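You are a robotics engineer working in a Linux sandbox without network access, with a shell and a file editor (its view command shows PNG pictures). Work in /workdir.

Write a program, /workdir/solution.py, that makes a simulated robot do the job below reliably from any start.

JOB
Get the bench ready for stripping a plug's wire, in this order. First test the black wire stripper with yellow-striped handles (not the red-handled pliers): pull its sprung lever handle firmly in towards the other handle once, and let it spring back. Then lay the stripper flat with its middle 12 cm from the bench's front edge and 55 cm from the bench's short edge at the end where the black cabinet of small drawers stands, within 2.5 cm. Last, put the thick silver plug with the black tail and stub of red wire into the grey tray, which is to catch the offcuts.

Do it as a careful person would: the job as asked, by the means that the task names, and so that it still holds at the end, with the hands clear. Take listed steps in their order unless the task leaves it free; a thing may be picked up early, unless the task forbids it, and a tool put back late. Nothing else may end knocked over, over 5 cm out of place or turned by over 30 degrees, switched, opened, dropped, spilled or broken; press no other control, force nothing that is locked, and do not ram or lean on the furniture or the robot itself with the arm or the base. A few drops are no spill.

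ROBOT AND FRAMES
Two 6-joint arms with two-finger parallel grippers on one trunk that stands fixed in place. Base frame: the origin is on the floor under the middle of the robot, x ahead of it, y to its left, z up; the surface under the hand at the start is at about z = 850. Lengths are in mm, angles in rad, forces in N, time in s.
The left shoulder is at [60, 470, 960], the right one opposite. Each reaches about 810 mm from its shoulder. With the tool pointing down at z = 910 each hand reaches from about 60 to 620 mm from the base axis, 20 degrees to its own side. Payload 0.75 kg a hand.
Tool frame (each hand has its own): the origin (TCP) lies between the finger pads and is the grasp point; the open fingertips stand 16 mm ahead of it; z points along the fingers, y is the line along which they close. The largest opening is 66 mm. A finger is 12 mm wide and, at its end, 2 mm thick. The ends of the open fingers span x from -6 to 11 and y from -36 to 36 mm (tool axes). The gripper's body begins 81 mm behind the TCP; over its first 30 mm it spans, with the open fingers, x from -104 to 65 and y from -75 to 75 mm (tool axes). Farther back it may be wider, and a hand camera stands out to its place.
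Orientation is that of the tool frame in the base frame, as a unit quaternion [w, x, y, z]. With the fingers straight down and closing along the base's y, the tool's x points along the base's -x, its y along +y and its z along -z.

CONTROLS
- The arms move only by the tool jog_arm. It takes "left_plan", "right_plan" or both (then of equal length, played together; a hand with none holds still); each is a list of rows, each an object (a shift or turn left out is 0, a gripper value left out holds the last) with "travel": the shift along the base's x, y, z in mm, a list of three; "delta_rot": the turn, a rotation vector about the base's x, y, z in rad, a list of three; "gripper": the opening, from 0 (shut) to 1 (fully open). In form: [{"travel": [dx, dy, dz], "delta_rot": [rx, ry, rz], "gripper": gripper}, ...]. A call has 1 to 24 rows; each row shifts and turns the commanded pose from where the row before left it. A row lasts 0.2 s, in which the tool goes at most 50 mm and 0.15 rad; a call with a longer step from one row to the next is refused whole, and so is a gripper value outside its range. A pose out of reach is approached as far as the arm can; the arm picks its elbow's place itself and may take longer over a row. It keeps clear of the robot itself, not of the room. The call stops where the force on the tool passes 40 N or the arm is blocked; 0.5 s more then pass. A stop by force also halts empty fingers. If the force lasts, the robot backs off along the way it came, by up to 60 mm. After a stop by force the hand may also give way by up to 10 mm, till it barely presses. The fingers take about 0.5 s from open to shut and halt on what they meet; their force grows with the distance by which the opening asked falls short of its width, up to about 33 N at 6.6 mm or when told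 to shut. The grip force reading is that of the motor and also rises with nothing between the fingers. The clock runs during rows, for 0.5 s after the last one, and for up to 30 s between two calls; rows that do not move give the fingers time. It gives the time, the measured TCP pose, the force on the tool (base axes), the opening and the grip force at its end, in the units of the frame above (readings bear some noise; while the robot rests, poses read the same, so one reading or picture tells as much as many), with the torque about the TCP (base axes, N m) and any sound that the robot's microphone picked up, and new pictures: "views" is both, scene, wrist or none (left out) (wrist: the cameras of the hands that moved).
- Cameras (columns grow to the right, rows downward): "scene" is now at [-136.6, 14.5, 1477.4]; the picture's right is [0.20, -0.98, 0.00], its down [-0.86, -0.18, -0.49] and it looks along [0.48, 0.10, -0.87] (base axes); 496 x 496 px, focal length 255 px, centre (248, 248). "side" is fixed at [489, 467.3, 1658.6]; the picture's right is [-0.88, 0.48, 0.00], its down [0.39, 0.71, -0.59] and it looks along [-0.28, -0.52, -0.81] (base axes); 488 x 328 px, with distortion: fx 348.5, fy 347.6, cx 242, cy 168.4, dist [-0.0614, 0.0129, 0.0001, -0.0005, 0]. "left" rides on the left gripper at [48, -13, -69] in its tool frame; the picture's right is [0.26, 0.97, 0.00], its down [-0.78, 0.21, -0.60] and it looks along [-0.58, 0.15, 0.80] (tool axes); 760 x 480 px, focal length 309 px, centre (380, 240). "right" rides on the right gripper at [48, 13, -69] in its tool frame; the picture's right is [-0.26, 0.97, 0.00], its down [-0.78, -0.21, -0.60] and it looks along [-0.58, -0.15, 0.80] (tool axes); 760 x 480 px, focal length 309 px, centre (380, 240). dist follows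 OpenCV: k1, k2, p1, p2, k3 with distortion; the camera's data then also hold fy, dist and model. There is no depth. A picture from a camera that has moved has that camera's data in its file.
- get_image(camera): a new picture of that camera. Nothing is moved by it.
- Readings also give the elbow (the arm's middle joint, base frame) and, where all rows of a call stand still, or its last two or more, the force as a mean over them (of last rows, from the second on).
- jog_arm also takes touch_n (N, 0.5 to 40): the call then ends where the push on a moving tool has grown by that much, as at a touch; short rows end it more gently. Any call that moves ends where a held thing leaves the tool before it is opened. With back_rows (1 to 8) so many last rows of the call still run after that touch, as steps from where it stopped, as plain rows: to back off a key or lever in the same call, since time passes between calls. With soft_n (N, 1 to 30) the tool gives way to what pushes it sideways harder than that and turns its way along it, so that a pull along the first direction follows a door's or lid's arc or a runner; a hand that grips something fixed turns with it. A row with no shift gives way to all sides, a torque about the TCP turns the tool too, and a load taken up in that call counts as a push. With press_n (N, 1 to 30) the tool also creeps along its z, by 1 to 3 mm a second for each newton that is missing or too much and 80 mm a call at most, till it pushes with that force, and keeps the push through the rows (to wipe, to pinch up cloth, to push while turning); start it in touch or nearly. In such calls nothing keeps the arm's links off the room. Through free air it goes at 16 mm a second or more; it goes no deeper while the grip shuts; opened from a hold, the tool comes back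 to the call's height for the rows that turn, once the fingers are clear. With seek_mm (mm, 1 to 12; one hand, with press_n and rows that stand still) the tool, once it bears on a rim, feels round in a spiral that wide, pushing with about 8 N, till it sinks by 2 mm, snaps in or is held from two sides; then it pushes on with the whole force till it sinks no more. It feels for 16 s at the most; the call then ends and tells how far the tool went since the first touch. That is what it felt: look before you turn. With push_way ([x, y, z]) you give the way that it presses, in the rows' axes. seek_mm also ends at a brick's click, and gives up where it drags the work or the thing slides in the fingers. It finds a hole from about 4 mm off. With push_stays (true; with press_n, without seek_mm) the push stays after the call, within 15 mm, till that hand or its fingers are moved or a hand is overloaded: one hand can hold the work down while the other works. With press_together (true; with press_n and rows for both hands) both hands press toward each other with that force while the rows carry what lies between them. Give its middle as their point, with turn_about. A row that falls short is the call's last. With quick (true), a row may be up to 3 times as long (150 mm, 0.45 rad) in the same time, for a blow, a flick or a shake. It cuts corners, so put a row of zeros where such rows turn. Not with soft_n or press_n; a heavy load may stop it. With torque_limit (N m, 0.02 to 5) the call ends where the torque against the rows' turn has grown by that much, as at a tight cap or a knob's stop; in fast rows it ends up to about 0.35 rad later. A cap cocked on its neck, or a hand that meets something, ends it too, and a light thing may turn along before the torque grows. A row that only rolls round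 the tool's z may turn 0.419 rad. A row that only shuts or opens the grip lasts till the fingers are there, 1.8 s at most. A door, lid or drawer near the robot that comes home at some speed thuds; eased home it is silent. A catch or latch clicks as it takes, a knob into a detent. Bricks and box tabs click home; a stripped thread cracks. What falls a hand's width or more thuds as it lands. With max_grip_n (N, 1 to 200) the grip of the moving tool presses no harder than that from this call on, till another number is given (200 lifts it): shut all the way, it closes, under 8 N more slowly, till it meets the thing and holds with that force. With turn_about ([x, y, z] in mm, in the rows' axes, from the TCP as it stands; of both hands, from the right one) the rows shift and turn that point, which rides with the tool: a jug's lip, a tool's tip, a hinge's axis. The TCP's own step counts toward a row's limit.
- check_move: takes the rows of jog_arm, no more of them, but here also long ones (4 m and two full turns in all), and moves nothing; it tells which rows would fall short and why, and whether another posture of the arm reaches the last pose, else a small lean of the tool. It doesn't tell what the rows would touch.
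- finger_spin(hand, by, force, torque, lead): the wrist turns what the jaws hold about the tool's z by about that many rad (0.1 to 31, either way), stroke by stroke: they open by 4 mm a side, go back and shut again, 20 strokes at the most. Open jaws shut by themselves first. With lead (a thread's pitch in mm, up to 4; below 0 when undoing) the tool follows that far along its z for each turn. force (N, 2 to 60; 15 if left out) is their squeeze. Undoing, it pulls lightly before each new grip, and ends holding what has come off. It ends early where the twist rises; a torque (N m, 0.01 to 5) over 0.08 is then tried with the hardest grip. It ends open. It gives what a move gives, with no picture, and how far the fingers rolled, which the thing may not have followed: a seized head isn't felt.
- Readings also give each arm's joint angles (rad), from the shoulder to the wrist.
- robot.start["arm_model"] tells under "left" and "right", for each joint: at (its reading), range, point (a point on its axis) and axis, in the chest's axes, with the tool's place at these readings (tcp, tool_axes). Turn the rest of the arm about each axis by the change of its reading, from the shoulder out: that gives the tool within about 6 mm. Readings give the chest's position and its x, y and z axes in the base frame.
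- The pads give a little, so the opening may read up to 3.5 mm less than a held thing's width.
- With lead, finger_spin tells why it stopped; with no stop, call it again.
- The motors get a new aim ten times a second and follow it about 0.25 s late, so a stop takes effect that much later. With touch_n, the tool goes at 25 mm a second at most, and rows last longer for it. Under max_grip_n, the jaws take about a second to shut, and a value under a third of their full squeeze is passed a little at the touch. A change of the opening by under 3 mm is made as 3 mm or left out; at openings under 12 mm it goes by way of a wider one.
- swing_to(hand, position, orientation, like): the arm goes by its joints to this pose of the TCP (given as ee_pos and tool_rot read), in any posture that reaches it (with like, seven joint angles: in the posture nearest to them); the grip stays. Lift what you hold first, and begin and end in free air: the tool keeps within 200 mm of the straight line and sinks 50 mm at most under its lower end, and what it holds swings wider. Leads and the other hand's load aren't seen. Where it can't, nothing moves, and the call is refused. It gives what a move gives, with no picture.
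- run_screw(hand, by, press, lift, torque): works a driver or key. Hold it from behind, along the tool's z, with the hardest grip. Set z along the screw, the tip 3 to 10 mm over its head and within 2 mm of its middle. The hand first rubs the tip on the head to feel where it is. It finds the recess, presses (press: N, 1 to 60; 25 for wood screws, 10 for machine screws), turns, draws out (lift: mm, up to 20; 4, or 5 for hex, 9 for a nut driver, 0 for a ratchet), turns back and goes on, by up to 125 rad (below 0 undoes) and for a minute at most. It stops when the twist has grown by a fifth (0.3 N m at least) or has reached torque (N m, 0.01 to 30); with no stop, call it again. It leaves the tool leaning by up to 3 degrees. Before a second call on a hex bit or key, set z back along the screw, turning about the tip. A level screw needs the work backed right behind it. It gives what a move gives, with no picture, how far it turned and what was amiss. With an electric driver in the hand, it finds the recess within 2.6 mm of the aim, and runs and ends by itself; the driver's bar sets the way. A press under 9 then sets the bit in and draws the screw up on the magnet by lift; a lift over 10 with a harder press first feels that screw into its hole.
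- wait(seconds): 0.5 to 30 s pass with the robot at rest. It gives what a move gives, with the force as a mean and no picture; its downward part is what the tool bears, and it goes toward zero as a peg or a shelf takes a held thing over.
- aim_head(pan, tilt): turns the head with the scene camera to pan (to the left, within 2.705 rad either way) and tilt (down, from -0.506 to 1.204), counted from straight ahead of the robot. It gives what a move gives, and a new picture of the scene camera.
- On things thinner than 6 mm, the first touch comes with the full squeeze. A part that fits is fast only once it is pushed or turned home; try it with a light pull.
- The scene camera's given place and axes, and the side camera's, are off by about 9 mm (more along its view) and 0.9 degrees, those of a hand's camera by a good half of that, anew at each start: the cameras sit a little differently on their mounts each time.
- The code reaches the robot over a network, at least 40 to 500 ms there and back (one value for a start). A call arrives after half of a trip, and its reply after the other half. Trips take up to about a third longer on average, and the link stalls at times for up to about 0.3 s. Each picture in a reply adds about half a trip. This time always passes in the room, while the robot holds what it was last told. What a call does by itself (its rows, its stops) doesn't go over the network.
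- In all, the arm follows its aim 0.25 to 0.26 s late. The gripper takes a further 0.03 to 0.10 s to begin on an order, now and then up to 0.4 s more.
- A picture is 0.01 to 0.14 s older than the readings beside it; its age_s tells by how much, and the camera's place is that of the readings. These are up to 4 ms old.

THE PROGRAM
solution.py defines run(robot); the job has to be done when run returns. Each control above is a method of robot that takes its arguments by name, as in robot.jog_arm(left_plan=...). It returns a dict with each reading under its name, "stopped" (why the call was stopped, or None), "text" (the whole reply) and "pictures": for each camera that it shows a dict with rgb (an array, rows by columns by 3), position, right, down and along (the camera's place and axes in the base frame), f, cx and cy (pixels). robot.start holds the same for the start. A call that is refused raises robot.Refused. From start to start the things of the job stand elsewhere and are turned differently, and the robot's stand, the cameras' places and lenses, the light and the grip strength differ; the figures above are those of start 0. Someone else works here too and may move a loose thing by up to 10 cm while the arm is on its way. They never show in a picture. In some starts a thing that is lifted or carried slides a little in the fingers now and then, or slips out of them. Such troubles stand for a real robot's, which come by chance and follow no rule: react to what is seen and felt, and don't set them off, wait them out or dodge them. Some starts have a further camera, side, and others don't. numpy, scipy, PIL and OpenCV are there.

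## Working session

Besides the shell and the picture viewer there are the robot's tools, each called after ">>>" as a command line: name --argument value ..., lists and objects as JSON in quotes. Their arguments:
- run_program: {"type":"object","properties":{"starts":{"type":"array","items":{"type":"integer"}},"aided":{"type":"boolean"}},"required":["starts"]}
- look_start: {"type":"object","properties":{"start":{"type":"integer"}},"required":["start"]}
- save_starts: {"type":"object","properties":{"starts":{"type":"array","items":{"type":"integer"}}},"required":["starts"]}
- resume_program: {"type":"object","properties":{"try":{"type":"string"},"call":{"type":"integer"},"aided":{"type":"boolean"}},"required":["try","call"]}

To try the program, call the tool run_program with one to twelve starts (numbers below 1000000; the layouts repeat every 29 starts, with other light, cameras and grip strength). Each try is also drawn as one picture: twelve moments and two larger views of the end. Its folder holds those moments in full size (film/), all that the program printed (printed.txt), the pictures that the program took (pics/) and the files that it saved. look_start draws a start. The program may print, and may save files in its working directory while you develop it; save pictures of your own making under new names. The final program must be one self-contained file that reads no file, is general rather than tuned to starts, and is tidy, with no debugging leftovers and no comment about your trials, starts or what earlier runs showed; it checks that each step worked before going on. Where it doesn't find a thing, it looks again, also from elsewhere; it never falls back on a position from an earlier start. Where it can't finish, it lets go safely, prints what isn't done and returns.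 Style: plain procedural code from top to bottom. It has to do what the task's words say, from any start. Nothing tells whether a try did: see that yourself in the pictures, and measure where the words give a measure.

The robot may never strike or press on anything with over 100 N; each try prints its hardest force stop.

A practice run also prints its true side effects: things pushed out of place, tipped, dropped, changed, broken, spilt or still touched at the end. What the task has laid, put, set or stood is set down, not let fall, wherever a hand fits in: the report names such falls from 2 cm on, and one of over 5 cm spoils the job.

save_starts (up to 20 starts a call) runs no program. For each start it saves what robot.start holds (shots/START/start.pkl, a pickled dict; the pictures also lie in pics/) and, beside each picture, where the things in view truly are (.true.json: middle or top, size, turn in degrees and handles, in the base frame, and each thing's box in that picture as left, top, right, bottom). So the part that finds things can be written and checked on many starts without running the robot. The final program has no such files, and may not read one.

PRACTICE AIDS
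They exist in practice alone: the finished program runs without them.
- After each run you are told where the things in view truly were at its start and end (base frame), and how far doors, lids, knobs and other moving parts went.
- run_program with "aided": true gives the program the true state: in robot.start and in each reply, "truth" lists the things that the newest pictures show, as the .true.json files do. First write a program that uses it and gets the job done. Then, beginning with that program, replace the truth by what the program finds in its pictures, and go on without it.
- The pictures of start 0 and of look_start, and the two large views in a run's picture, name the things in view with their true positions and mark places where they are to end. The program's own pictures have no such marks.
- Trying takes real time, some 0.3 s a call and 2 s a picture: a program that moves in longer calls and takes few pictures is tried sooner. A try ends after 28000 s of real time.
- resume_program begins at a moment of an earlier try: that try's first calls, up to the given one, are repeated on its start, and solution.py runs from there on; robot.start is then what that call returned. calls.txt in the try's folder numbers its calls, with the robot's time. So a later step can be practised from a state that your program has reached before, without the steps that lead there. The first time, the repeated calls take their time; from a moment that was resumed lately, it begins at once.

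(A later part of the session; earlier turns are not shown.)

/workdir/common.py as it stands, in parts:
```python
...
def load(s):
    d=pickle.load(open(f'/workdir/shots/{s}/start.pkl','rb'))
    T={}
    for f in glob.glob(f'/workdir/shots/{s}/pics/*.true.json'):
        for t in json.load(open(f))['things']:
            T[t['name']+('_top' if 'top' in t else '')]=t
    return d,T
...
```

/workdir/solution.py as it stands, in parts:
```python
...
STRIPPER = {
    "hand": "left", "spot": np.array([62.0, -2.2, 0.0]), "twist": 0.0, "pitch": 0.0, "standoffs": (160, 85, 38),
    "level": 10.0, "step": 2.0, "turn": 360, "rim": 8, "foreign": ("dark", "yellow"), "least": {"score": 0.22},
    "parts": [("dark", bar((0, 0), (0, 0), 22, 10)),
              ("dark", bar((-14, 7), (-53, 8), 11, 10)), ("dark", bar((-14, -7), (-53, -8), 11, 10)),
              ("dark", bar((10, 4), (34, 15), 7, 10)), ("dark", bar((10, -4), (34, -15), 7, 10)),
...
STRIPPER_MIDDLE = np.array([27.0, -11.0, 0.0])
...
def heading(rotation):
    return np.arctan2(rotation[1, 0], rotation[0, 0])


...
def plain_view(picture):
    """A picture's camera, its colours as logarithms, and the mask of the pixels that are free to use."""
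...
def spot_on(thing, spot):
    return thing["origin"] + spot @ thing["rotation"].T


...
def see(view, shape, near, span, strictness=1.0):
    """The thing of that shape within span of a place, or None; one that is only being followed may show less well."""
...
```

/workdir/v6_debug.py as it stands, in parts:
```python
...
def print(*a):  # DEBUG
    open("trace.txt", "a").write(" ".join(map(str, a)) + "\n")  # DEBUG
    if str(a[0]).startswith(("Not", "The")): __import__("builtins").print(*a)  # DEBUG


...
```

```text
truly, at the start (base frame, mm): wire stripper lever middle [415.0, 244.0, 857.0], turned to -0.0 degrees (shut 0.0, open 11.0); wire stripper middle [436.0, 236.0, 856.0], turned -90.0 degrees; workbench front strip top [410.0, -300.0, 850.0], turned -90.0 degrees; xlr plug middle [519.0, -130.0, 858.0], turned 2.0 degrees; grey scrap tray top [450.0, -250.0, 851.0], turned -90.0 degrees; grey scrap tray middle [450.0, -250.0, 862.0], turned -90.0 degrees; usb plug middle [629.0, -179.0, 854.0], turned 52.0 degrees; pliers arm middle [677.0, -62.0, 854.0], turned to -0.0 degrees (shut 0.0, open 30.0); mini usb plug middle [655.0, -263.0, 854.0], turned -16.0 degrees; usb lead middle [694.0, -140.0, 853.0]; sprung tester contact middle [590.0, 255.0, 868.0], slid to -0.0 (shut 0.0, open 3.0); small clear bag middle [697.0, -196.0, 850.0], its own corners [[664.0, -149.0, 850.0], [667.0, -245.0, 850.0], [729.0, -244.0, 850.0], [726.0, -148.0, 850.0]], 100% lying open; long-nose pliers middle [701.0, -46.0, 854.0], turned -90.0 degrees; battery tester middle [610.0, 230.0, 861.0], turned -90.0 degrees; small jack plug middle [658.0, -334.0, 855.0], turned -97.0 degrees; soldering iron middle [711.0, -65.0, 871.0], turned 137.0 degrees
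truly, at the end (base frame, mm): wire stripper lever middle [367.0, 44.0, 857.0], turned to -0.0 degrees (shut 0.0, open 11.0); wire stripper middle [389.0, 46.0, 856.0], turned -65.0 degrees; workbench front strip top [410.0, -300.0, 850.0], turned -90.0 degrees; xlr plug middle [449.0, -237.0, 860.0], turned 86.0 degrees; grey scrap tray top [446.0, -251.0, 851.0], turned -91.0 degrees; grey scrap tray middle [446.0, -251.0, 862.0], turned -91.0 degrees; sponge middle [600.0, 370.0, 866.0]; new brass piezo disc middle [555.0, -630.0, 850.0], turned -90.0 degrees; sprung tester contact middle [590.0, 255.0, 868.0], slid to -0.0 (shut 0.0, open 3.0); battery tester middle [610.0, 230.0, 861.0], turned -90.0 degrees; small jack plug middle [658.0, -334.0, 855.0], turned -97.0 degrees
truly, parts that move: wire stripper lever turns from 0 (shut) to 11 (open) degrees: -0 at the start, -0 to 11 on the way, -0 at the end; pliers arm turns from 0 (shut) to 30 (open) degrees: -0 at the start, -0 to -0 on the way, -0 at the end; sprung tester contact slides from 0 (shut) to 3 (open) mm: -0 at the start, -0 to -0 on the way, -0 at the end; recorder record key slides from 0 (shut) to 1 (open) mm: -0 at the start, -0 to -0 on the way, -0 at the end; recorder power key slides from 0 (shut) to 1 (open) mm: -0 at the start, -0 to -0 on the way, -0 at the end; recorder file key slides from 0 (shut) to 1 (open) mm: -0 at the start, -0 to -0 on the way, -0 at the end; recorder gain minus key slides from 0 (shut) to 1 (open) mm: -0 at the start, -0 to -0 on the way, -0 at the end; recorder mark key slides from 0 (shut) to 1 (open) mm: -0 at the start, -0 to -0 on the way, -0 at the end
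Done: finding the bench's edges
Done: testing the stripper's lever
Done: laying the stripper at its place
Done: putting the plug into the tray
Done: checking the stripper's place at the end

start 4026: the program ran to its end; ended at 229 s after 137 calls; force stops 0; side effects: none; picture: runs/016_start4026/film.png
truly, at the start (base frame, mm): wire stripper lever middle [297.0, 260.0, 857.0], turned to -0.0 degrees (shut 0.0, open 11.0); wire stripper middle [318.0, 252.0, 856.0], turned -90.0 degrees; workbench front strip top [410.0, -300.0, 850.0], turned -90.0 degrees; xlr plug middle [532.0, 8.0, 858.0], turned 80.0 degrees; grey scrap tray top [450.0, -250.0, 851.0], turned -90.0 degrees; grey scrap tray middle [450.0, -250.0, 862.0], turned -90.0 degrees; sprung tester contact middle [590.0, 255.0, 868.0], slid to -0.0 (shut 0.0, open 3.0); battery tester middle [610.0, 230.0, 861.0], turned -90.0 degrees; sponge middle [600.0, 370.0, 866.0]; usb plug middle [629.0, -179.0, 854.0], turned 52.0 degrees
truly, at the end (base frame, mm): wire stripper lever middle [366.0, 45.0, 857.0], turned to -0.0 degrees (shut 0.0, open 11.0); wire stripper middle [389.0, 48.0, 856.0], turned -65.0 degrees; workbench front strip top [410.0, -300.0, 850.0], turned -90.0 degrees; xlr plug middle [463.0, -237.0, 860.0], turned 69.0 degrees; grey scrap tray top [450.0, -250.0, 851.0], turned -90.0 degrees; grey scrap tray middle [450.0, -250.0, 862.0], turned -90.0 degrees; sponge middle [600.0, 370.0, 866.0]; new brass piezo disc middle [555.0, -630.0, 850.0], turned -90.0 degrees; sprung tester contact middle [590.0, 255.0, 868.0], slid to -0.0 (shut 0.0, open 3.0); small jack plug middle [658.0, -334.0, 855.0], turned -97.0 degrees; battery tester middle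 [610.0, 230.0, 861.0], turned -90.0 degrees
truly, parts that move: wire stripper lever turns from 0 (shut) to 11 (open) degrees: -0 at the start, -0 to 11 on the way, -0 at the end; sprung tester contact slides from 0 (shut) to 3 (open) mm: -0 at the start, -0 to -0 on the way, -0 at the end; pliers arm turns from 0 (shut) to 30 (open) degrees: -0 at the start, -0 to -0 on the way, -0 at the end; recorder record key slides from 0 (shut) to 1 (open) mm: -0 at the start, -0 to -0 on the way, -0 at the end; recorder stop key slides from 0 (shut) to 1 (open) mm: -0 at the start, -0 to -0 on the way, -0 at the end; recorder power key slides from 0 (shut) to 1 (open) mm: -0 at the start, -0 to -0 on the way, -0 at the end; recorder file key slides from 0 (shut) to 1 (open) mm: -0 at the start, -0 to -0 on the way, -0 at the end; recorder gain minus key slides from 0 (shut) to 1 (open) mm: -0 at the start, -0 to -0 on the way, -0 at the end
Done: finding the bench's edges
Done: testing the stripper's lever
The left hand has lost its hold.
Done: laying the stripper at its place
Done: putting the plug into the tray
Done: checking the stripper's place at the end

start 4027: the program ran to its end; ended at 164 s after 102 calls; force stops 0; side effects: none; picture: runs/016_start4027/film.png
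truly, at the start (base frame, mm): wire stripper lever middle [258.0, 219.0, 857.0], turned to -0.0 degrees (shut 0.0, open 11.0); wire stripper middle [279.0, 211.0, 856.0], turned -90.0 degrees; workbench front strip top [360.0, -350.0, 850.0], turned -90.0 degrees; xlr plug middle [430.0, -196.0, 858.0], turned 166.0 degrees; grey scrap tray top [400.0, -300.0, 851.0], turned -90.0 degrees; grey scrap tray middle [400.0, -300.0, 862.0], turned -90.0 degrees; sprung tester contact middle [540.0, 205.0, 868.0], slid to -0.0 (shut 0.0, open 3.0); battery tester middle [560.0, 180.0, 861.0], turned -90.0 degrees; usb plug middle [579.0, -229.0, 854.0], turned 52.0 degrees; sponge middle [550.0, 320.0, 866.0]; pliers arm middle [627.0, -112.0, 854.0], turned to -0.0 degrees (shut 0.0, open 30.0); usb lead middle [644.0, -190.0, 853.0]; mini usb plug middle [605.0, -313.0, 854.0], turned -16.0 degrees; long-nose pliers middle [651.0, -96.0, 854.0], turned -90.0 degrees; small clear bag middle [647.0, -247.0, 850.0], its own corners [[614.0, -199.0, 850.0], [617.0, -295.0, 850.0], [679.0, -294.0, 850.0], [676.0, -198.0, 850.0]], 100% lying open; soldering iron middle [661.0, -115.0, 871.0], turned 137.0 degrees
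truly, at the end (base frame, mm): wire stripper lever middle [318.0, -5.0, 857.0], turned to -0.0 degrees (shut 0.0, open 11.0); wire stripper middle [340.0, -1.0, 856.0], turned -59.0 degrees; workbench front strip top [360.0, -350.0, 850.0], turned -90.0 degrees; xlr plug middle [402.0, -304.0, 860.0], turned -99.0 degrees; grey scrap tray top [400.0, -300.0, 851.0], turned -90.0 degrees; grey scrap tray middle [400.0, -300.0, 862.0], turned -90.0 degrees; sponge middle [550.0, 320.0, 866.0]; small jack plug middle [608.0, -384.0, 855.0], turned -97.0 degrees; new brass piezo disc middle [505.0, -680.0, 850.0], turned -90.0 degrees; mini usb plug middle [605.0, -313.0, 854.0], turned -16.0 degrees; usb plug middle [579.0, -229.0, 854.0], turned 52.0 degrees; green battery cell middle [665.0, 452.0, 859.0], turned 0.0 degrees; purple battery cell middle [665.0, 422.0, 859.0], turned 0.0 degrees; white battery cell middle [665.0, 392.0, 859.0], turned 0.0 degrees; blue parts tray middle [665.0, 410.0, 861.0], turned -90.0 degrees; battery tester middle [560.0, 180.0, 861.0], turned -90.0 degrees
truly, parts that move: wire stripper lever turns from 0 (shut) to 11 (open) degrees: -0 at the start, -0 to 11 on the way, -0 at the end; sprung tester contact slides from 0 (shut) to 3 (open) mm: -0 at the start, -0 to -0 on the way, -0 at the end; pliers arm turns from 0 (shut) to 30 (open) degrees: -0 at the start, -0 to -0 on the way, -0 at the end; recorder record key slides from 0 (shut) to 1 (open) mm: -0 at the start, -0 to -0 on the way, -0 at the end; recorder power key slides from 0 (shut) to 1 (open) mm: -0 at the start, -0 to -0 on the way, -0 at the end; recorder file key slides from 0 (shut) to 1 (open) mm: -0 at the start, -0 to -0 on the way, -0 at the end; recorder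 gain minus key slides from 0 (shut) to 1 (open) mm: -0 at the start, -0 to -0 on the way, -0 at the end; recorder mark key slides from 0 (shut) to 1 (open) mm: -0 at the start, -0 to -0 on the way, -0 at the end
Done: finding the bench's edges
Done: testing the stripper's lever
Done: laying the stripper at its place
Done: putting the plug into the tray
Done: checking the stripper's place at the end

start 4028: the program ran to its end; ended at 192 s after 127 calls; force stops 0; side effects: none; picture: runs/016_start4028/film.png
truly, at the start (base frame, mm): wire stripper lever middle [318.0, 253.0, 857.0], turned to -0.0 degrees (shut 0.0, open 11.0); wire stripper middle [339.0, 245.0, 856.0], turned -90.0 degrees; workbench front strip top [410.0, -300.0, 850.0], turned -90.0 degrees; xlr plug middle [521.0, -83.0, 858.0], turned 134.0 degrees; grey scrap tray top [450.0, -250.0, 851.0], turned -90.0 degrees; grey scrap tray middle [450.0, -250.0, 862.0], turned -90.0 degrees; sprung tester contact middle [590.0, 255.0, 868.0], slid to -0.0 (shut 0.0, open 3.0); battery tester middle [610.0, 230.0, 861.0], turned -90.0 degrees; usb plug middle [629.0, -179.0, 854.0], turned 52.0 degrees; sponge middle [600.0, 370.0, 866.0]; pliers arm middle [677.0, -62.0, 854.0], turned to -0.0 degrees (shut 0.0, open 30.0)
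truly, at the end (base frame, mm): wire stripper lever middle [363.0, 41.0, 857.0], turned to -0.0 degrees (shut 0.0, open 11.0); wire stripper middle [385.0, 44.0, 856.0], turned -62.0 degrees; workbench front strip top [410.0, -300.0, 850.0], turned -90.0 degrees; xlr plug middle [447.0, -254.0, 860.0], turned -90.0 degrees; grey scrap tray top [450.0, -250.0, 851.0], turned -90.0 degrees; grey scrap tray middle [450.0, -250.0, 862.0], turned -90.0 degrees; sponge middle [600.0, 370.0, 866.0]; new brass piezo disc middle [555.0, -630.0, 850.0], turned -90.0 degrees; small jack plug middle [658.0, -334.0, 855.0], turned -97.0 degrees; battery tester middle [610.0, 230.0, 861.0], turned -90.0 degrees; mini usb plug middle [655.0, -263.0, 854.0], turned -16.0 degrees
truly, parts that move: wire stripper lever turns from 0 (shut) to 11 (open) degrees: -0 at the start, -0 to 11 on the way, -0 at the end; sprung tester contact slides from 0 (shut) to 3 (open) mm: -0 at the start, -0 to -0 on the way, -0 at the end; pliers arm turns from 0 (shut) to 30 (open) degrees: -0 at the start, -0 to -0 on the way, -0 at the end; recorder record key slides from 0 (shut) to 1 (open) mm: -0 at the start, -0 to -0 on the way, -0 at the end; recorder stop key slides from 0 (shut) to 1 (open) mm: -0 at the start, -0 to -0 on the way, -0 at the end; recorder power key slides from 0 (shut) to 1 (open) mm: -0 at the start, -0 to -0 on the way, -0 at the end; recorder file key slides from 0 (shut) to 1 (open) mm: -0 at the start, -0 to -0 on the way, -0 at the end; recorder gain minus key slides from 0 (shut) to 1 (open) mm: -0 at the start, -0 to -0 on the way, -0 at the end
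Done: finding the bench's edges
Done: testing the stripper's lever
The left hand has lost its hold.
Done: laying the stripper at its place
Done: putting the plug into the tray
Done: checking the stripper's place at the end

start 4029: the program ran to its end; ended at 246 s after 147 calls; force stops 0; side effects: none; picture: runs/016_start4029/film.png
truly, at the start (base frame, mm): wire stripper lever middle [388.0, 312.0, 857.0], turned to -0.0 degrees (shut 0.0, open 11.0); wire stripper middle [409.0, 304.0, 856.0], turned -90.0 degrees; workbench front strip top [360.0, -250.0, 850.0], turned -90.0 degrees; xlr plug middle [330.0, -69.0, 858.0], turned 29.0 degrees; grey scrap tray top [400.0, -200.0, 851.0], turned -90.0 degrees; grey scrap tray middle [400.0, -200.0, 862.0], turned -90.0 degrees; sprung tester contact middle [540.0, 305.0, 868.0], slid to -0.0 (shut 0.0, open 3.0); battery tester middle [560.0, 280.0, 861.0], turned -90.0 degrees; sponge middle [550.0, 420.0, 866.0]; usb plug middle [579.0, -129.0, 854.0], turned 52.0 degrees; pliers arm middle [627.0, -12.0, 854.0], turned to -0.0 degrees (shut 0.0, open 30.0); mini usb plug middle [605.0, -213.0, 854.0], turned -16.0 degrees; usb lead middle [644.0, -90.0, 853.0]; long-nose pliers middle [651.0, 4.0, 854.0], turned -90.0 degrees; small clear bag middle [647.0, -147.0, 850.0], its own corners [[614.0, -99.0, 850.0], [617.0, -195.0, 850.0], [679.0, -194.0, 850.0], [676.0, -98.0, 850.0]], 100% lying open
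truly, at the end (base frame, mm): wire stripper lever middle [320.0, 90.0, 857.0], turned to -0.0 degrees (shut 0.0, open 11.0); wire stripper middle [342.0, 94.0, 856.0], turned -62.0 degrees; workbench front strip top [360.0, -250.0, 850.0], turned -90.0 degrees; xlr plug middle [403.0, -192.0, 860.0], turned 86.0 degrees; grey scrap tray top [400.0, -200.0, 851.0], turned -90.0 degrees; sponge middle [550.0, 420.0, 866.0]; new brass piezo disc middle [505.0, -580.0, 850.0], turned -90.0 degrees; grey scrap tray middle [400.0, -200.0, 862.0], turned -90.0 degrees; battery tester middle [560.0, 280.0, 861.0], turned -90.0 degrees; brass tip cleaner middle [525.0, -710.0, 859.0], turned -90.0 degrees; small jack plug middle [608.0, -284.0, 855.0], turned -97.0 degrees; tip cleaner tray middle [525.0, -710.0, 854.0], turned -90.0 degrees; blue parts tray middle [665.0, 510.0, 861.0], turned -90.0 degrees; mini usb plug middle [605.0, -213.0, 854.0], turned -16.0 degrees; soldering iron cord middle [700.0, -462.0, 856.0]
truly, parts that move: wire stripper lever turns from 0 (shut) to 11 (open) degrees: -0 at the start, -0 to 11 on the way, -0 at the end; sprung tester contact slides from 0 (shut) to 3 (open) mm: -0 at the start, -0 to -0 on the way, -0 at the end; pliers arm turns from 0 (shut) to 30 (open) degrees: -0 at the start, -0 to -0 on the way, -0 at the end; recorder record key slides from 0 (shut) to 1 (open) mm: -0 at the start, -0 to -0 on the way, -0 at the end; recorder power key slides from 0 (shut) to 1 (open) mm: -0 at the start, -0 to -0 on the way, -0 at the end; recorder file key slides from 0 (shut) to 1 (open) mm: -0 at the start, -0 to -0 on the way, -0 at the end; recorder gain minus key slides from 0 (shut) to 1 (open) mm: -0 at the start, -0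 to -0 on the way, -0 at the end; recorder mark key slides from 0 (shut) to 1 (open) mm: -0 at the start, -0 to -0 on the way, -0 at the end
Done: finding the bench's edges
Done: testing the stripper's lever
The left hand has lost its hold.
Done: laying the stripper at its place
Done: putting the plug into the tray
Done: checking the stripper's place at the end

start 4030: the program ran to its end; ended at 195 s after 138 calls; force stops 0; side effects: none; picture: runs/016_start4030/film.png
truly, at the start (base frame, mm): wire stripper lever middle [421.0, 212.0, 857.0], turned to -0.0 degrees (shut 0.0, open 11.0); wire stripper middle [442.0, 204.0, 856.0], turned -90.0 degrees; workbench front strip top [360.0, -350.0, 850.0], turned -90.0 degrees; xlr plug middle [404.0, -196.0, 858.0], turned 21.0 degrees; grey scrap tray top [400.0, -300.0, 851.0], turned -90.0 degrees; grey scrap tray middle [400.0, -300.0, 862.0], turned -90.0 degrees; usb plug middle [579.0, -229.0, 854.0], turned 52.0 degrees; sprung tester contact middle [540.0, 205.0, 868.0], slid to -0.0 (shut 0.0, open 3.0); pliers arm middle [627.0, -112.0, 854.0], turned to -0.0 degrees (shut 0.0, open 30.0); battery tester middle [560.0, 180.0, 861.0], turned -90.0 degrees; usb lead middle [644.0, -190.0, 853.0]; mini usb plug middle [605.0, -313.0, 854.0], turned -16.0 degrees; long-nose pliers middle [651.0, -96.0, 854.0], turned -90.0 degrees; small clear bag middle [647.0, -247.0, 850.0], its own corners [[614.0, -199.0, 850.0], [617.0, -295.0, 850.0], [679.0, -294.0, 850.0], [676.0, -198.0, 850.0]], 100% lying open; sponge middle [550.0, 320.0, 866.0]; soldering iron middle [661.0, -115.0, 871.0], turned 137.0 degrees
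truly, at the end (base frame, mm): wire stripper lever middle [316.0, -7.0, 857.0], turned to -0.0 degrees (shut 0.0, open 11.0); wire stripper middle [339.0, -5.0, 856.0], turned -65.0 degrees; workbench front strip top [360.0, -350.0, 850.0], turned -90.0 degrees; xlr plug middle [407.0, -297.0, 860.0], turned 79.0 degrees; grey scrap tray top [400.0, -300.0, 851.0], turned -90.0 degrees; grey scrap tray middle [400.0, -300.0, 862.0], turned -90.0 degrees; sponge middle [550.0, 320.0, 866.0]; small jack plug middle [608.0, -384.0, 855.0], turned -97.0 degrees; new brass piezo disc middle [505.0, -680.0, 850.0], turned -90.0 degrees; mini usb plug middle [605.0, -313.0, 854.0], turned -16.0 degrees; usb plug middle [579.0, -229.0, 854.0], turned 52.0 degrees; green battery cell middle [665.0, 452.0, 859.0], turned 0.0 degrees; purple battery cell middle [665.0, 422.0, 859.0], turned 0.0 degrees; white battery cell middle [665.0, 392.0, 859.0], turned 0.0 degrees; blue parts tray middle [665.0, 410.0, 861.0], turned -90.0 degrees; battery tester middle [560.0, 180.0, 861.0], turned -90.0 degrees
truly, parts that move: wire stripper lever turns from 0 (shut) to 11 (open) degrees: -0 at the start, -0 to 11 on the way, -0 at the end; sprung tester contact slides from 0 (shut) to 3 (open) mm: -0 at the start, -0 to -0 on the way, -0 at the end; pliers arm turns from 0 (shut) to 30 (open) degrees: -0 at the start, -0 to -0 on the way, -0 at the end; recorder record key slides from 0 (shut) to 1 (open) mm: -0 at the start, -0 to -0 on the way, -0 at the end; recorder power key slides from 0 (shut) to 1 (open) mm: -0 at the start, -0 to -0 on the way, -0 at the end; recorder file key slides from 0 (shut) to 1 (open) mm: -0 at the start, -0 to -0 on the way, -0 at the end; recorder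 mark key slides from 0 (shut) to 1 (open) mm: -0 at the start, -0 to -0 on the way, -0 at the end; recorder gain minus key slides from 0 (shut) to 1 (open) mm: -0 at the start, -0 to -0 on the way, -0 at the end
Done: finding the bench's edges
Done: testing the stripper's lever
Done: laying the stripper at its place
Done: putting the plug into the tray
Done: checking the stripper's place at the end

start 4031: the program ran to its end; ended at 171 s after 105 calls; force stops 0; side effects: none; picture: runs/016_start4031/film.png
truly, at the start (base frame, mm): wire stripper lever middle [298.0, 240.0, 857.0], turned to -0.0 degrees (shut 0.0, open 11.0); wire stripper middle [319.0, 232.0, 856.0], turned -90.0 degrees; workbench front strip top [360.0, -300.0, 850.0], turned -90.0 degrees; xlr plug middle [473.0, -140.0, 858.0], turned 98.0 degrees; grey scrap tray top [400.0, -250.0, 851.0], turned -90.0 degrees; grey scrap tray middle [400.0, -250.0, 862.0], turned -90.0 degrees; sprung tester contact middle [540.0, 255.0, 868.0], slid to -0.0 (shut 0.0, open 3.0); battery tester middle [560.0, 230.0, 861.0], turned -90.0 degrees; sponge middle [550.0, 370.0, 866.0]; usb plug middle [579.0, -179.0, 854.0], turned 52.0 degrees; mini usb plug middle [605.0, -263.0, 854.0], turned -16.0 degrees; pliers arm middle [627.0, -62.0, 854.0], turned to -0.0 degrees (shut 0.0, open 30.0); usb lead middle [644.0, -140.0, 853.0]; small clear bag middle [647.0, -197.0, 850.0], its own corners [[614.0, -149.0, 850.0], [617.0, -245.0, 850.0], [679.0, -244.0, 850.0], [676.0, -148.0, 850.0]], 100% lying open; long-nose pliers middle [651.0, -46.0, 854.0], turned -90.0 degrees; small jack plug middle [608.0, -334.0, 855.0], turned -97.0 degrees
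truly, at the end (base frame, mm): wire stripper lever middle [321.0, 46.0, 857.0], turned to -0.0 degrees (shut 0.0, open 11.0); wire stripper middle [344.0, 47.0, 856.0], turned -68.0 degrees; workbench front strip top [360.0, -300.0, 850.0], turned -90.0 degrees; xlr plug middle [397.0, -251.0, 860.0], turned 88.0 degrees; grey scrap tray top [397.0, -252.0, 851.0], turned -90.0 degrees; grey scrap tray middle [397.0, -252.0, 862.0], turned -90.0 degrees; sponge middle [550.0, 370.0, 866.0]; new brass piezo disc middle [505.0, -630.0, 850.0], turned -90.0 degrees; small jack plug middle [608.0, -334.0, 855.0], turned -97.0 degrees; battery tester middle [560.0, 230.0, 861.0], turned -90.0 degrees; mini usb plug middle [605.0, -263.0, 854.0], turned -16.0 degrees; white battery cell middle [665.0, 442.0, 859.0], turned 0.0 degrees; purple battery cell middle [665.0, 472.0, 859.0], turned 0.0 degrees; blue parts tray middle [665.0, 460.0, 861.0], turned -90.0 degrees; green battery cell middle [665.0, 502.0, 859.0], turned 0.0 degrees; usb plug middle [579.0, -179.0, 854.0], turned 52.0 degrees
truly, parts that move: wire stripper lever turns from 0 (shut) to 11 (open) degrees: -0 at the start, -0 to 11 on the way, -0 at the end; sprung tester contact slides from 0 (shut) to 3 (open) mm: -0 at the start, -0 to -0 on the way, -0 at the end; pliers arm turns from 0 (shut) to 30 (open) degrees: -0 at the start, -0 to -0 on the way, -0 at the end; recorder record key slides from 0 (shut) to 1 (open) mm: -0 at the start, -0 to -0 on the way, -0 at the end; recorder power key slides from 0 (shut) to 1 (open) mm: -0 at the start, -0 to -0 on the way, -0 at the end; recorder file key slides from 0 (shut) to 1 (open) mm: -0 at the start, -0 to -0 on the way, -0 at the end; recorder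 gain minus key slides from 0 (shut) to 1 (open) mm: -0 at the start, -0 to -0 on the way, -0 at the end; recorder mark key slides from 0 (shut) to 1 (open) mm: -0 at the start, -0 to -0 on the way, -0 at the end
Done: finding the bench's edges
Done: testing the stripper's lever
Done: laying the stripper at its place
Done: putting the plug into the tray
Done: checking the stripper's place at the end

start 4036: the program ran to its end; ended at 248 s after 129 calls; force stops 0; side effects: none; picture: runs/016_start4036/film.png
truly, at the start (base frame, mm): wire stripper lever middle [357.0, 246.0, 857.0], turned to -0.0 degrees (shut 0.0, open 11.0); wire stripper middle [378.0, 238.0, 856.0], turned -90.0 degrees; workbench front strip top [360.0, -300.0, 850.0], turned -90.0 degrees; xlr plug middle [496.0, -94.0, 858.0], turned -62.0 degrees; grey scrap tray top [400.0, -250.0, 851.0], turned -90.0 degrees; grey scrap tray middle [400.0, -250.0, 862.0], turned -90.0 degrees; usb plug middle [579.0, -179.0, 854.0], turned 52.0 degrees; sprung tester contact middle [540.0, 255.0, 868.0], slid to -0.0 (shut 0.0, open 3.0); battery tester middle [560.0, 230.0, 861.0], turned -90.0 degrees; pliers arm middle [627.0, -62.0, 854.0], turned to -0.0 degrees (shut 0.0, open 30.0); usb lead middle [644.0, -140.0, 853.0]; mini usb plug middle [605.0, -263.0, 854.0], turned -16.0 degrees; long-nose pliers middle [651.0, -46.0, 854.0], turned -90.0 degrees; small clear bag middle [647.0, -196.0, 850.0], its own corners [[614.0, -149.0, 850.0], [617.0, -245.0, 850.0], [679.0, -244.0, 850.0], [676.0, -148.0, 850.0]], 100% lying open; sponge middle [550.0, 370.0, 866.0]; soldering iron middle [661.0, -65.0, 871.0], turned 137.0 degrees
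truly, at the end (base frame, mm): wire stripper lever middle [321.0, 47.0, 857.0], turned to -0.0 degrees (shut 0.0, open 11.0); wire stripper middle [343.0, 50.0, 856.0], turned -64.0 degrees; workbench front strip top [360.0, -300.0, 850.0], turned -90.0 degrees; xlr plug middle [397.0, -249.0, 860.0], turned -93.0 degrees; grey scrap tray top [400.0, -250.0, 851.0], turned -90.0 degrees; grey scrap tray middle [400.0, -250.0, 862.0], turned -90.0 degrees; sponge middle [550.0, 370.0, 866.0]; new brass piezo disc middle [505.0, -630.0, 850.0], turned -90.0 degrees; small jack plug middle [608.0, -334.0, 855.0], turned -97.0 degrees; battery tester middle [560.0, 230.0, 861.0], turned -90.0 degrees; mini usb plug middle [605.0, -263.0, 854.0], turned -16.0 degrees; blue parts tray middle [665.0, 460.0, 861.0], turned -90.0 degrees; brass tip cleaner middle [525.0, -760.0, 859.0], turned -90.0 degrees; tip cleaner tray middle [525.0, -760.0, 854.0], turned -90.0 degrees; usb plug middle [579.0, -179.0, 854.0], turned 52.0 degrees; soldering iron cord middle [700.0, -512.0, 856.0]
truly, parts that move: wire stripper lever turns from 0 (shut) to 11 (open) degrees: -0 at the start, -0 to 11 on the way, -0 at the end; sprung tester contact slides from 0 (shut) to 3 (open) mm: -0 at the start, -0 to -0 on the way, -0 at the end; pliers arm turns from 0 (shut) to 30 (open) degrees: -0 at the start, -0 to -0 on the way, -0 at the end; recorder record key slides from 0 (shut) to 1 (open) mm: -0 at the start, -0 to -0 on the way, -0 at the end; recorder power key slides from 0 (shut) to 1 (open) mm: -0 at the start, -0 to -0 on the way, -0 at the end; recorder file key slides from 0 (shut) to 1 (open) mm: -0 at the start, -0 to -0 on the way, -0 at the end; recorder gain minus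 key slides from 0 (shut) to 1 (open) mm: -0 at the start, -0 to -0 on the way, -0 at the end; recorder mark key slides from 0 (shut) to 1 (open) mm: -0 at the start, -0 to -0 on the way, -0 at the end
Done: finding the bench's edges
Done: testing the stripper's lever
Done: laying the stripper at its place
Done: putting the plug into the tray
Done: checking the stripper's place at the end

start 4038: the program ran to its end; ended at 211 s after 140 calls; force stops 0; side effects: none; picture: runs/016_start4038/film.png
truly, at the start (base frame, mm): wire stripper lever middle [409.0, 248.0, 857.0], turned to -0.0 degrees (shut 0.0, open 11.0); wire stripper middle [430.0, 240.0, 856.0], turned -90.0 degrees; workbench front strip top [360.0, -300.0, 850.0], turned -90.0 degrees; xlr plug middle [501.0, -80.0, 858.0], turned 3.0 degrees; grey scrap tray top [400.0, -250.0, 851.0], turned -90.0 degrees; grey scrap tray middle [400.0, -250.0, 862.0], turned -90.0 degrees; usb plug middle [579.0, -179.0, 854.0], turned 52.0 degrees; sprung tester contact middle [540.0, 255.0, 868.0], slid to -0.0 (shut 0.0, open 3.0); pliers arm middle [627.0, -62.0, 854.0], turned to -0.0 degrees (shut 0.0, open 30.0); battery tester middle [560.0, 230.0, 861.0], turned -90.0 degrees; usb lead middle [644.0, -140.0, 853.0]; mini usb plug middle [605.0, -263.0, 854.0], turned -16.0 degrees; long-nose pliers middle [651.0, -46.0, 854.0], turned -90.0 degrees; small clear bag middle [647.0, -196.0, 850.0], its own corners [[614.0, -149.0, 850.0], [617.0, -245.0, 850.0], [679.0, -244.0, 850.0], [676.0, -148.0, 850.0]], 100% lying open; sponge middle [550.0, 370.0, 866.0]; soldering iron middle [661.0, -65.0, 871.0], turned 137.0 degrees
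truly, at the end (base frame, mm): wire stripper lever middle [317.0, 43.0, 857.0], turned to -0.0 degrees (shut 0.0, open 11.0); wire stripper middle [340.0, 47.0, 856.0], turned -62.0 degrees; workbench front strip top [360.0, -300.0, 850.0], turned -90.0 degrees; xlr plug middle [405.0, -246.0, 860.0], turned 85.0 degrees; grey scrap tray top [400.0, -250.0, 851.0], turned -90.0 degrees; grey scrap tray middle [400.0, -250.0, 862.0], turned -90.0 degrees; sponge middle [550.0, 370.0, 866.0]; new brass piezo disc middle [505.0, -630.0, 850.0], turned -90.0 degrees; small jack plug middle [608.0, -334.0, 855.0], turned -97.0 degrees; battery tester middle [560.0, 230.0, 861.0], turned -90.0 degrees; white battery cell middle [665.0, 442.0, 859.0], turned 0.0 degrees; mini usb plug middle [605.0, -263.0, 854.0], turned -16.0 degrees; purple battery cell middle [665.0, 472.0, 859.0], turned 0.0 degrees; blue parts tray middle [665.0, 460.0, 861.0], turned -90.0 degrees; green battery cell middle [665.0, 502.0, 859.0], turned 0.0 degrees; usb plug middle [579.0, -179.0, 854.0], turned 52.0 degrees
truly, parts that move: wire stripper lever turns from 0 (shut) to 11 (open) degrees: -0 at the start, -0 to 11 on the way, -0 at the end; sprung tester contact slides from 0 (shut) to 3 (open) mm: -0 at the start, -0 to -0 on the way, -0 at the end; pliers arm turns from 0 (shut) to 30 (open) degrees: -0 at the start, -0 to -0 on the way, -0 at the end; recorder power key slides from 0 (shut) to 1 (open) mm: -0 at the start, -0 to -0 on the way, -0 at the end; recorder file key slides from 0 (shut) to 1 (open) mm: -0 at the start, -0 to -0 on the way, -0 at the end; recorder gain minus key slides from 0 (shut) to 1 (open) mm: -0 at the start, -0 to -0 on the way, -0 at the end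; recorder gain plus key slides from 0 (shut) to 1 (open) mm: -0 at the start, -0 to -0 on the way, -0 at the end
Done: finding the bench's edges
Done: testing the stripper's lever
The left hand has lost its hold.
Done: laying the stripper at its place
Done: putting the plug into the tray
Done: checking the stripper's place at the end
```

```bash
cd /workdir && ls runs/016_start4026/pics | head -8; cat runs/016_start4026/pics/$(ls runs/016_start4026/pics | grep left | grep json | sed -n 3p) | head -c 600; echo
cat > t26.py <<'E'
import glob,json,sys,re
from PIL import Image
from solution import *
from multiprocessing import Pool
cv2.setNumThreads(1)
def job(d):
    out=[];near=None
    for f in sorted(glob.glob(d+'/pics/*_left.png'))[:24]:
        if f.split('/')[-1].startswith('000'): continue
        j=json.load(open(f[:-4]+'.json')); j=j.get('camera_data',j); j['rgb']=np.array(Image.open(f).convert('RGB'))
        v=plain_view(j)
        c=v['position']+v['axes'][2]*0; 
        s=see(v,STRIPPER,near if near is not None else v['position']-[50,0,0],150)
        if s is not None: near=s['origin']
        out.append(f.split('/')[-1][:3]+':'+('-' if s is None else '%d,%d,%d°'%(*spot_on(s,STRIPPER_MIDDLE)[:2],np.degrees(heading(s['rotation'])))))
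    return d[5:],' '.join(out)
if __name__=='__main__':
    with Pool(2) as p:
        for r in p.map(job,[glob.glob(f'runs/*_start{a}')[0] for a in sys.argv[1:]]): print(*r)
E
python t26.py 4010 4016 4019 4026 4028 4029 4038
```

```text
000_left.json
000_left.png
000_right.json
000_right.png
000_scene.json
000_scene.png
000_side.json
000_side.png
{"position": [315.2, 337.8, 1027.2], "right": [0.997, 0.0766, 0.0092], "down": [0.0557, -0.7973, 0.6009], "along": [0.0534, -0.5987, -0.7992], "f": 308.8, "cx": 380.0, "cy": 240.0, "age_s": 0.02}
015_start4010 008:414,265,76° 010:413,262,75° 013:413,260,75° 019:412,258,75° 025:413,260,80° 029:415,270,82° 032:417,265,81° 034:415,264,81° 037:413,261,80° 039:327,239,46° 042:325,240,47° 044:325,240,47° 047:325,236,46° 050:323,234,46° 055:328,244,47° 057:331,237,47° 060:326,240,46° 063:324,236,46° 065:323,234,46° 082:338,211,56° 085:341,204,55° 087:336,205,55° 090:334,202,54°
015_start4016 008:432,297,75° 010:431,295,75° 013:430,292,75° 019:430,291,75° 025:431,293,80° 029:424,298,81° 031:434,296,80° 034:431,295,80° 037:429,292,80° 039:429,291,80° 056:424,299,79° 059:433,297,78° 061:430,298,78° 064:429,294,78° 066:- 069:- 074:403,374,129° 077:401,373,129° 079:401,372,128° 084:396,382,129° 087:404,381,129° 089:402,375,129° 092:401,373,129°
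015_start4019 008:445,220,76° 010:444,223,77° 013:- 015:504,289,131° 018:507,290,131° 020:507,294,132° 023:506,299,133° 029:506,301,133° 035:508,300,135° 039:511,293,132° 042:507,288,133° 045:509,293,134° 047:509,297,135° 050:508,301,135° 068:491,255,134° 071:487,252,134° 073:488,256,136° 076:488,260,136° 079:488,264,137° 107:- 110:- 163:- 165:-
016_start4026 007:310,234,79° 010:310,238,80° 013:305,149,18° 018:305,161,12° 025:302,162,12° 031:300,160,13° 036:310,143,10° 038:299,145,11° 041:298,154,12° 044:299,157,13° 046:300,159,13° 064:311,146,9° 066:300,147,10° 069:300,156,11° 072:301,159,11° 074:302,161,12° 103:388,28,104° 106:379,28,104° 161:389,27,104° 164:379,28,104°
016_start4028 006:324,235,76° 009:326,240,77° 012:329,243,77° 018:331,246,78° 024:327,244,83° 028:315,219,80° 030:319,233,81° 033:319,235,82° 036:323,240,82° 038:326,243,83° 055:315,221,81° 058:319,235,82° 060:319,236,82° 063:322,241,83° 065:325,244,84° 092:- 094:- 148:- 150:-
016_start4029 008:403,278,76° 010:402,283,76° 013:401,287,77° 019:402,289,77° 025:403,287,80° 030:413,279,78° 032:405,272,78° 035:404,277,79° 038:403,282,79° 040:- 043:360,326,98° 045:360,320,99° 048:359,325,99° 050:359,329,100° 055:370,324,98° 058:359,318,98° 060:359,320,99° 063:359,325,100° 065:359,329,100° 083:358,276,108° 086:348,271,108° 088:349,272,109° 091:349,277,110°
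016_start4038 006:431,243,79° 009:431,241,79° 012:438,296,108° 017:438,299,109° 025:438,297,108° 031:437,300,113° 035:432,312,114° 038:437,305,113° 041:437,306,113° 043:437,303,113° 046:437,301,113° 066:407,261,112° 069:413,253,112° 072:413,255,112° 074:413,251,112° 077:413,248,111° 103:- 106:- 162:- 164:-
```

```bash
cd /workdir && for x in "015_start4016 39 57" "016_start4026 46 65" "016_start4028 38 56" "016_start4031 36 56"; do set -- $x; echo -n "$1: "; awk -v a=$2 -v b=$3 '$1>=a&&$1<=b{printf "%d:%.1f ",$1,$2-p} {p=$2}' runs/$1/calls.txt; echo; done; md5sum solution.py v6_clean.py
```

```text
015_start4016: 39:0.8 40:1.2 41:1.0 42:0.9 43:1.0 44:2.6 45:0.9 46:3.6 47:0.8 48:2.2 49:0.8 50:2.4 51:0.9 52:1.9 53:0.8 54:2.4 55:0.8 56:4.4 57:1.1 
016_start4026: 46:1.2 47:1.0 48:1.3 49:4.4 50:0.9 51:3.9 52:1.0 53:3.7 54:1.0 55:2.6 56:0.9 57:2.1 58:1.0 59:2.4 60:1.1 61:1.0 62:1.0 63:0.9 64:1.8 65:1.1 
016_start4028: 38:0.8 39:1.0 40:1.3 41:1.0 42:0.9 43:1.1 44:2.8 45:0.9 46:3.6 47:0.8 48:2.1 49:0.9 50:2.4 51:0.9 52:2.1 53:0.9 54:2.2 55:1.0 56:0.9 
016_start4031: 36:1.0 37:1.0 38:1.7 39:1.0 40:1.0 41:1.3 42:1.4 43:1.4 44:1.3 45:1.0 46:0.9 47:1.0 48:1.0 49:1.4 50:1.3 51:1.0 52:1.2 53:2.5 54:1.0 55:3.8 56:1.1 
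2ac2ec5df8993bba997c2ed32f19c1bb  solution.py
2ac2ec5df8993bba997c2ed32f19c1bb  v6_clean.py
```

```bash
cd /workdir && for x in "015_start4016 28 45" "016_start4026 33 50" "016_start4028 28 45" "016_start4031 28 45" "014_start206 28 45"; do set -- $x; echo -n "$1: "; awk -v a=$2 -v b=$3 '$1>=a&&$1<=b{printf "%d:%.1f ",$1,$2-p} {p=$2}' runs/$1/calls.txt; echo; done; grep -E '^l t|look' runs/014_start206/trace.txt | sed -n 30,46p | cut -c1-110
```

```text
015_start4016: 28:2.3 29:0.8 30:1.9 31:0.8 32:2.2 33:1.0 34:0.9 35:0.8 36:0.8 37:1.6 38:0.9 39:0.8 40:1.2 41:1.0 42:0.9 43:1.0 44:2.6 45:0.9 
016_start4026: 33:2.5 34:1.0 35:2.1 36:1.0 37:2.4 38:1.1 39:1.0 40:1.0 41:0.9 42:1.8 43:1.0 44:1.0 45:1.2 46:1.2 47:1.0 48:1.3 49:4.4 50:0.9 
016_start4028: 28:2.3 29:0.8 30:1.8 31:0.9 32:2.2 33:1.1 34:0.9 35:0.8 36:0.9 37:1.7 38:0.8 39:1.0 40:1.3 41:1.0 42:0.9 43:1.1 44:2.8 45:0.9 
016_start4031: 28:0.9 29:2.4 30:1.0 31:2.2 32:1.0 33:2.3 34:1.4 35:0.9 36:1.0 37:1.0 38:1.7 39:1.0 40:1.0 41:1.3 42:1.4 43:1.4 44:1.3 45:1.0 
014_start206: 28:2.2 29:0.7 30:1.8 31:0.8 32:2.1 33:0.9 34:1.0 35:0.7 36:0.8 37:0.7 38:1.6 39:0.7 40:0.8 41:1.1 42:1.2 43:1.1 44:1.2 45:1.1 
l t53 [314.6 339.7 889.4] [-85.  -1.   1.] err [-2.   2.4 -1.7] w319 F9 Fz1 o32.0 g0  
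l t54 [317.7 333.  881.1] [-85.  -2.   1.] err [-1.   0.2  0.7] w322 F11 Fz1 o32.0 g0  
l t55 [321.7 330.4 873.7] [-85.  -1.   1.] err [ 2.5 -1.4  1.6] w322 F6 Fz4 o32.0 g0  
l t55 [321.  330.3 867.3] [-85.  -1.   1.] err [ 1.8 -1.5  1.2] w320 F6 Fz6 o32.0 g0  
l t56 [320.5 330.8 866.2] [-85.  -2.   1.] err [ 1.3 -1.   0.1] w320 F7 Fz7 o31.9 g0  
l t58 [318.6 330.7 866. ] [-85.  -2.   1.] err  w319 F10 Fz10 o11.6 g32  
l t58 [313.  333.8 870.8] [-85.  -4.   2.] err [ -5.6   3.1 -15.2] w322 F12 Fz-12 o11.6 g31  
l t59 [317.8 331.3 885.5] [-85.  -2.   1.] err [-0.8  0.6 -0.5] w326 F11 Fz-11 o11.6 g32  
l t60 [319.  286.2 896.6] [-80.  -1.   0.] err [ 3.5 -0.5  8.6] w348 F14 Fz-4 o11.6 g32  
l t62 [313.4 243.1 888.9] [-76.  -2.   1.] err [0.2 0.9 0.9] w370 F13 Fz-2 o11.6 g33  
l t63 [311.6 198.  887.7] [-71.  -2.   1.] err [ 0.7  0.4 -0.3] w397 F15 Fz-2 o11.6 g32  
l t64 [310.2 152.4 886.1] [-66.  -2.   1.] err [ 1.6 -0.7 -1.9] w428 F15 Fz-3 o11.6 g32  
l t65 [306.4 109.5 888.1] [-62.  -2.   1.] err [0.1 1.  0.1] w458 F16 Fz-2 o11.6 g32  
l t66 [306.3 108.9 880.7] [-62.  -2.   1.] err [-0.   0.3  1.6] w459 F11 Fz1 o11.6 g32  
l t66 [308.2 105.5 875.2] [-62.  -2.   0.] err [ 1.9 -3.   3.5] w457 F6 Fz5 o11.6 g32  
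l t67 [306.7 107.4 866.5] [-62.  -2.   0.] err [ 0.4 -1.1  0.3] w453 F8 Fz6 o11.6 g32  
l t69 [306.5 107.4 866.2] [-62.  -2.   0.] err  w452 F3 Fz-1 o25.4 g0  
```

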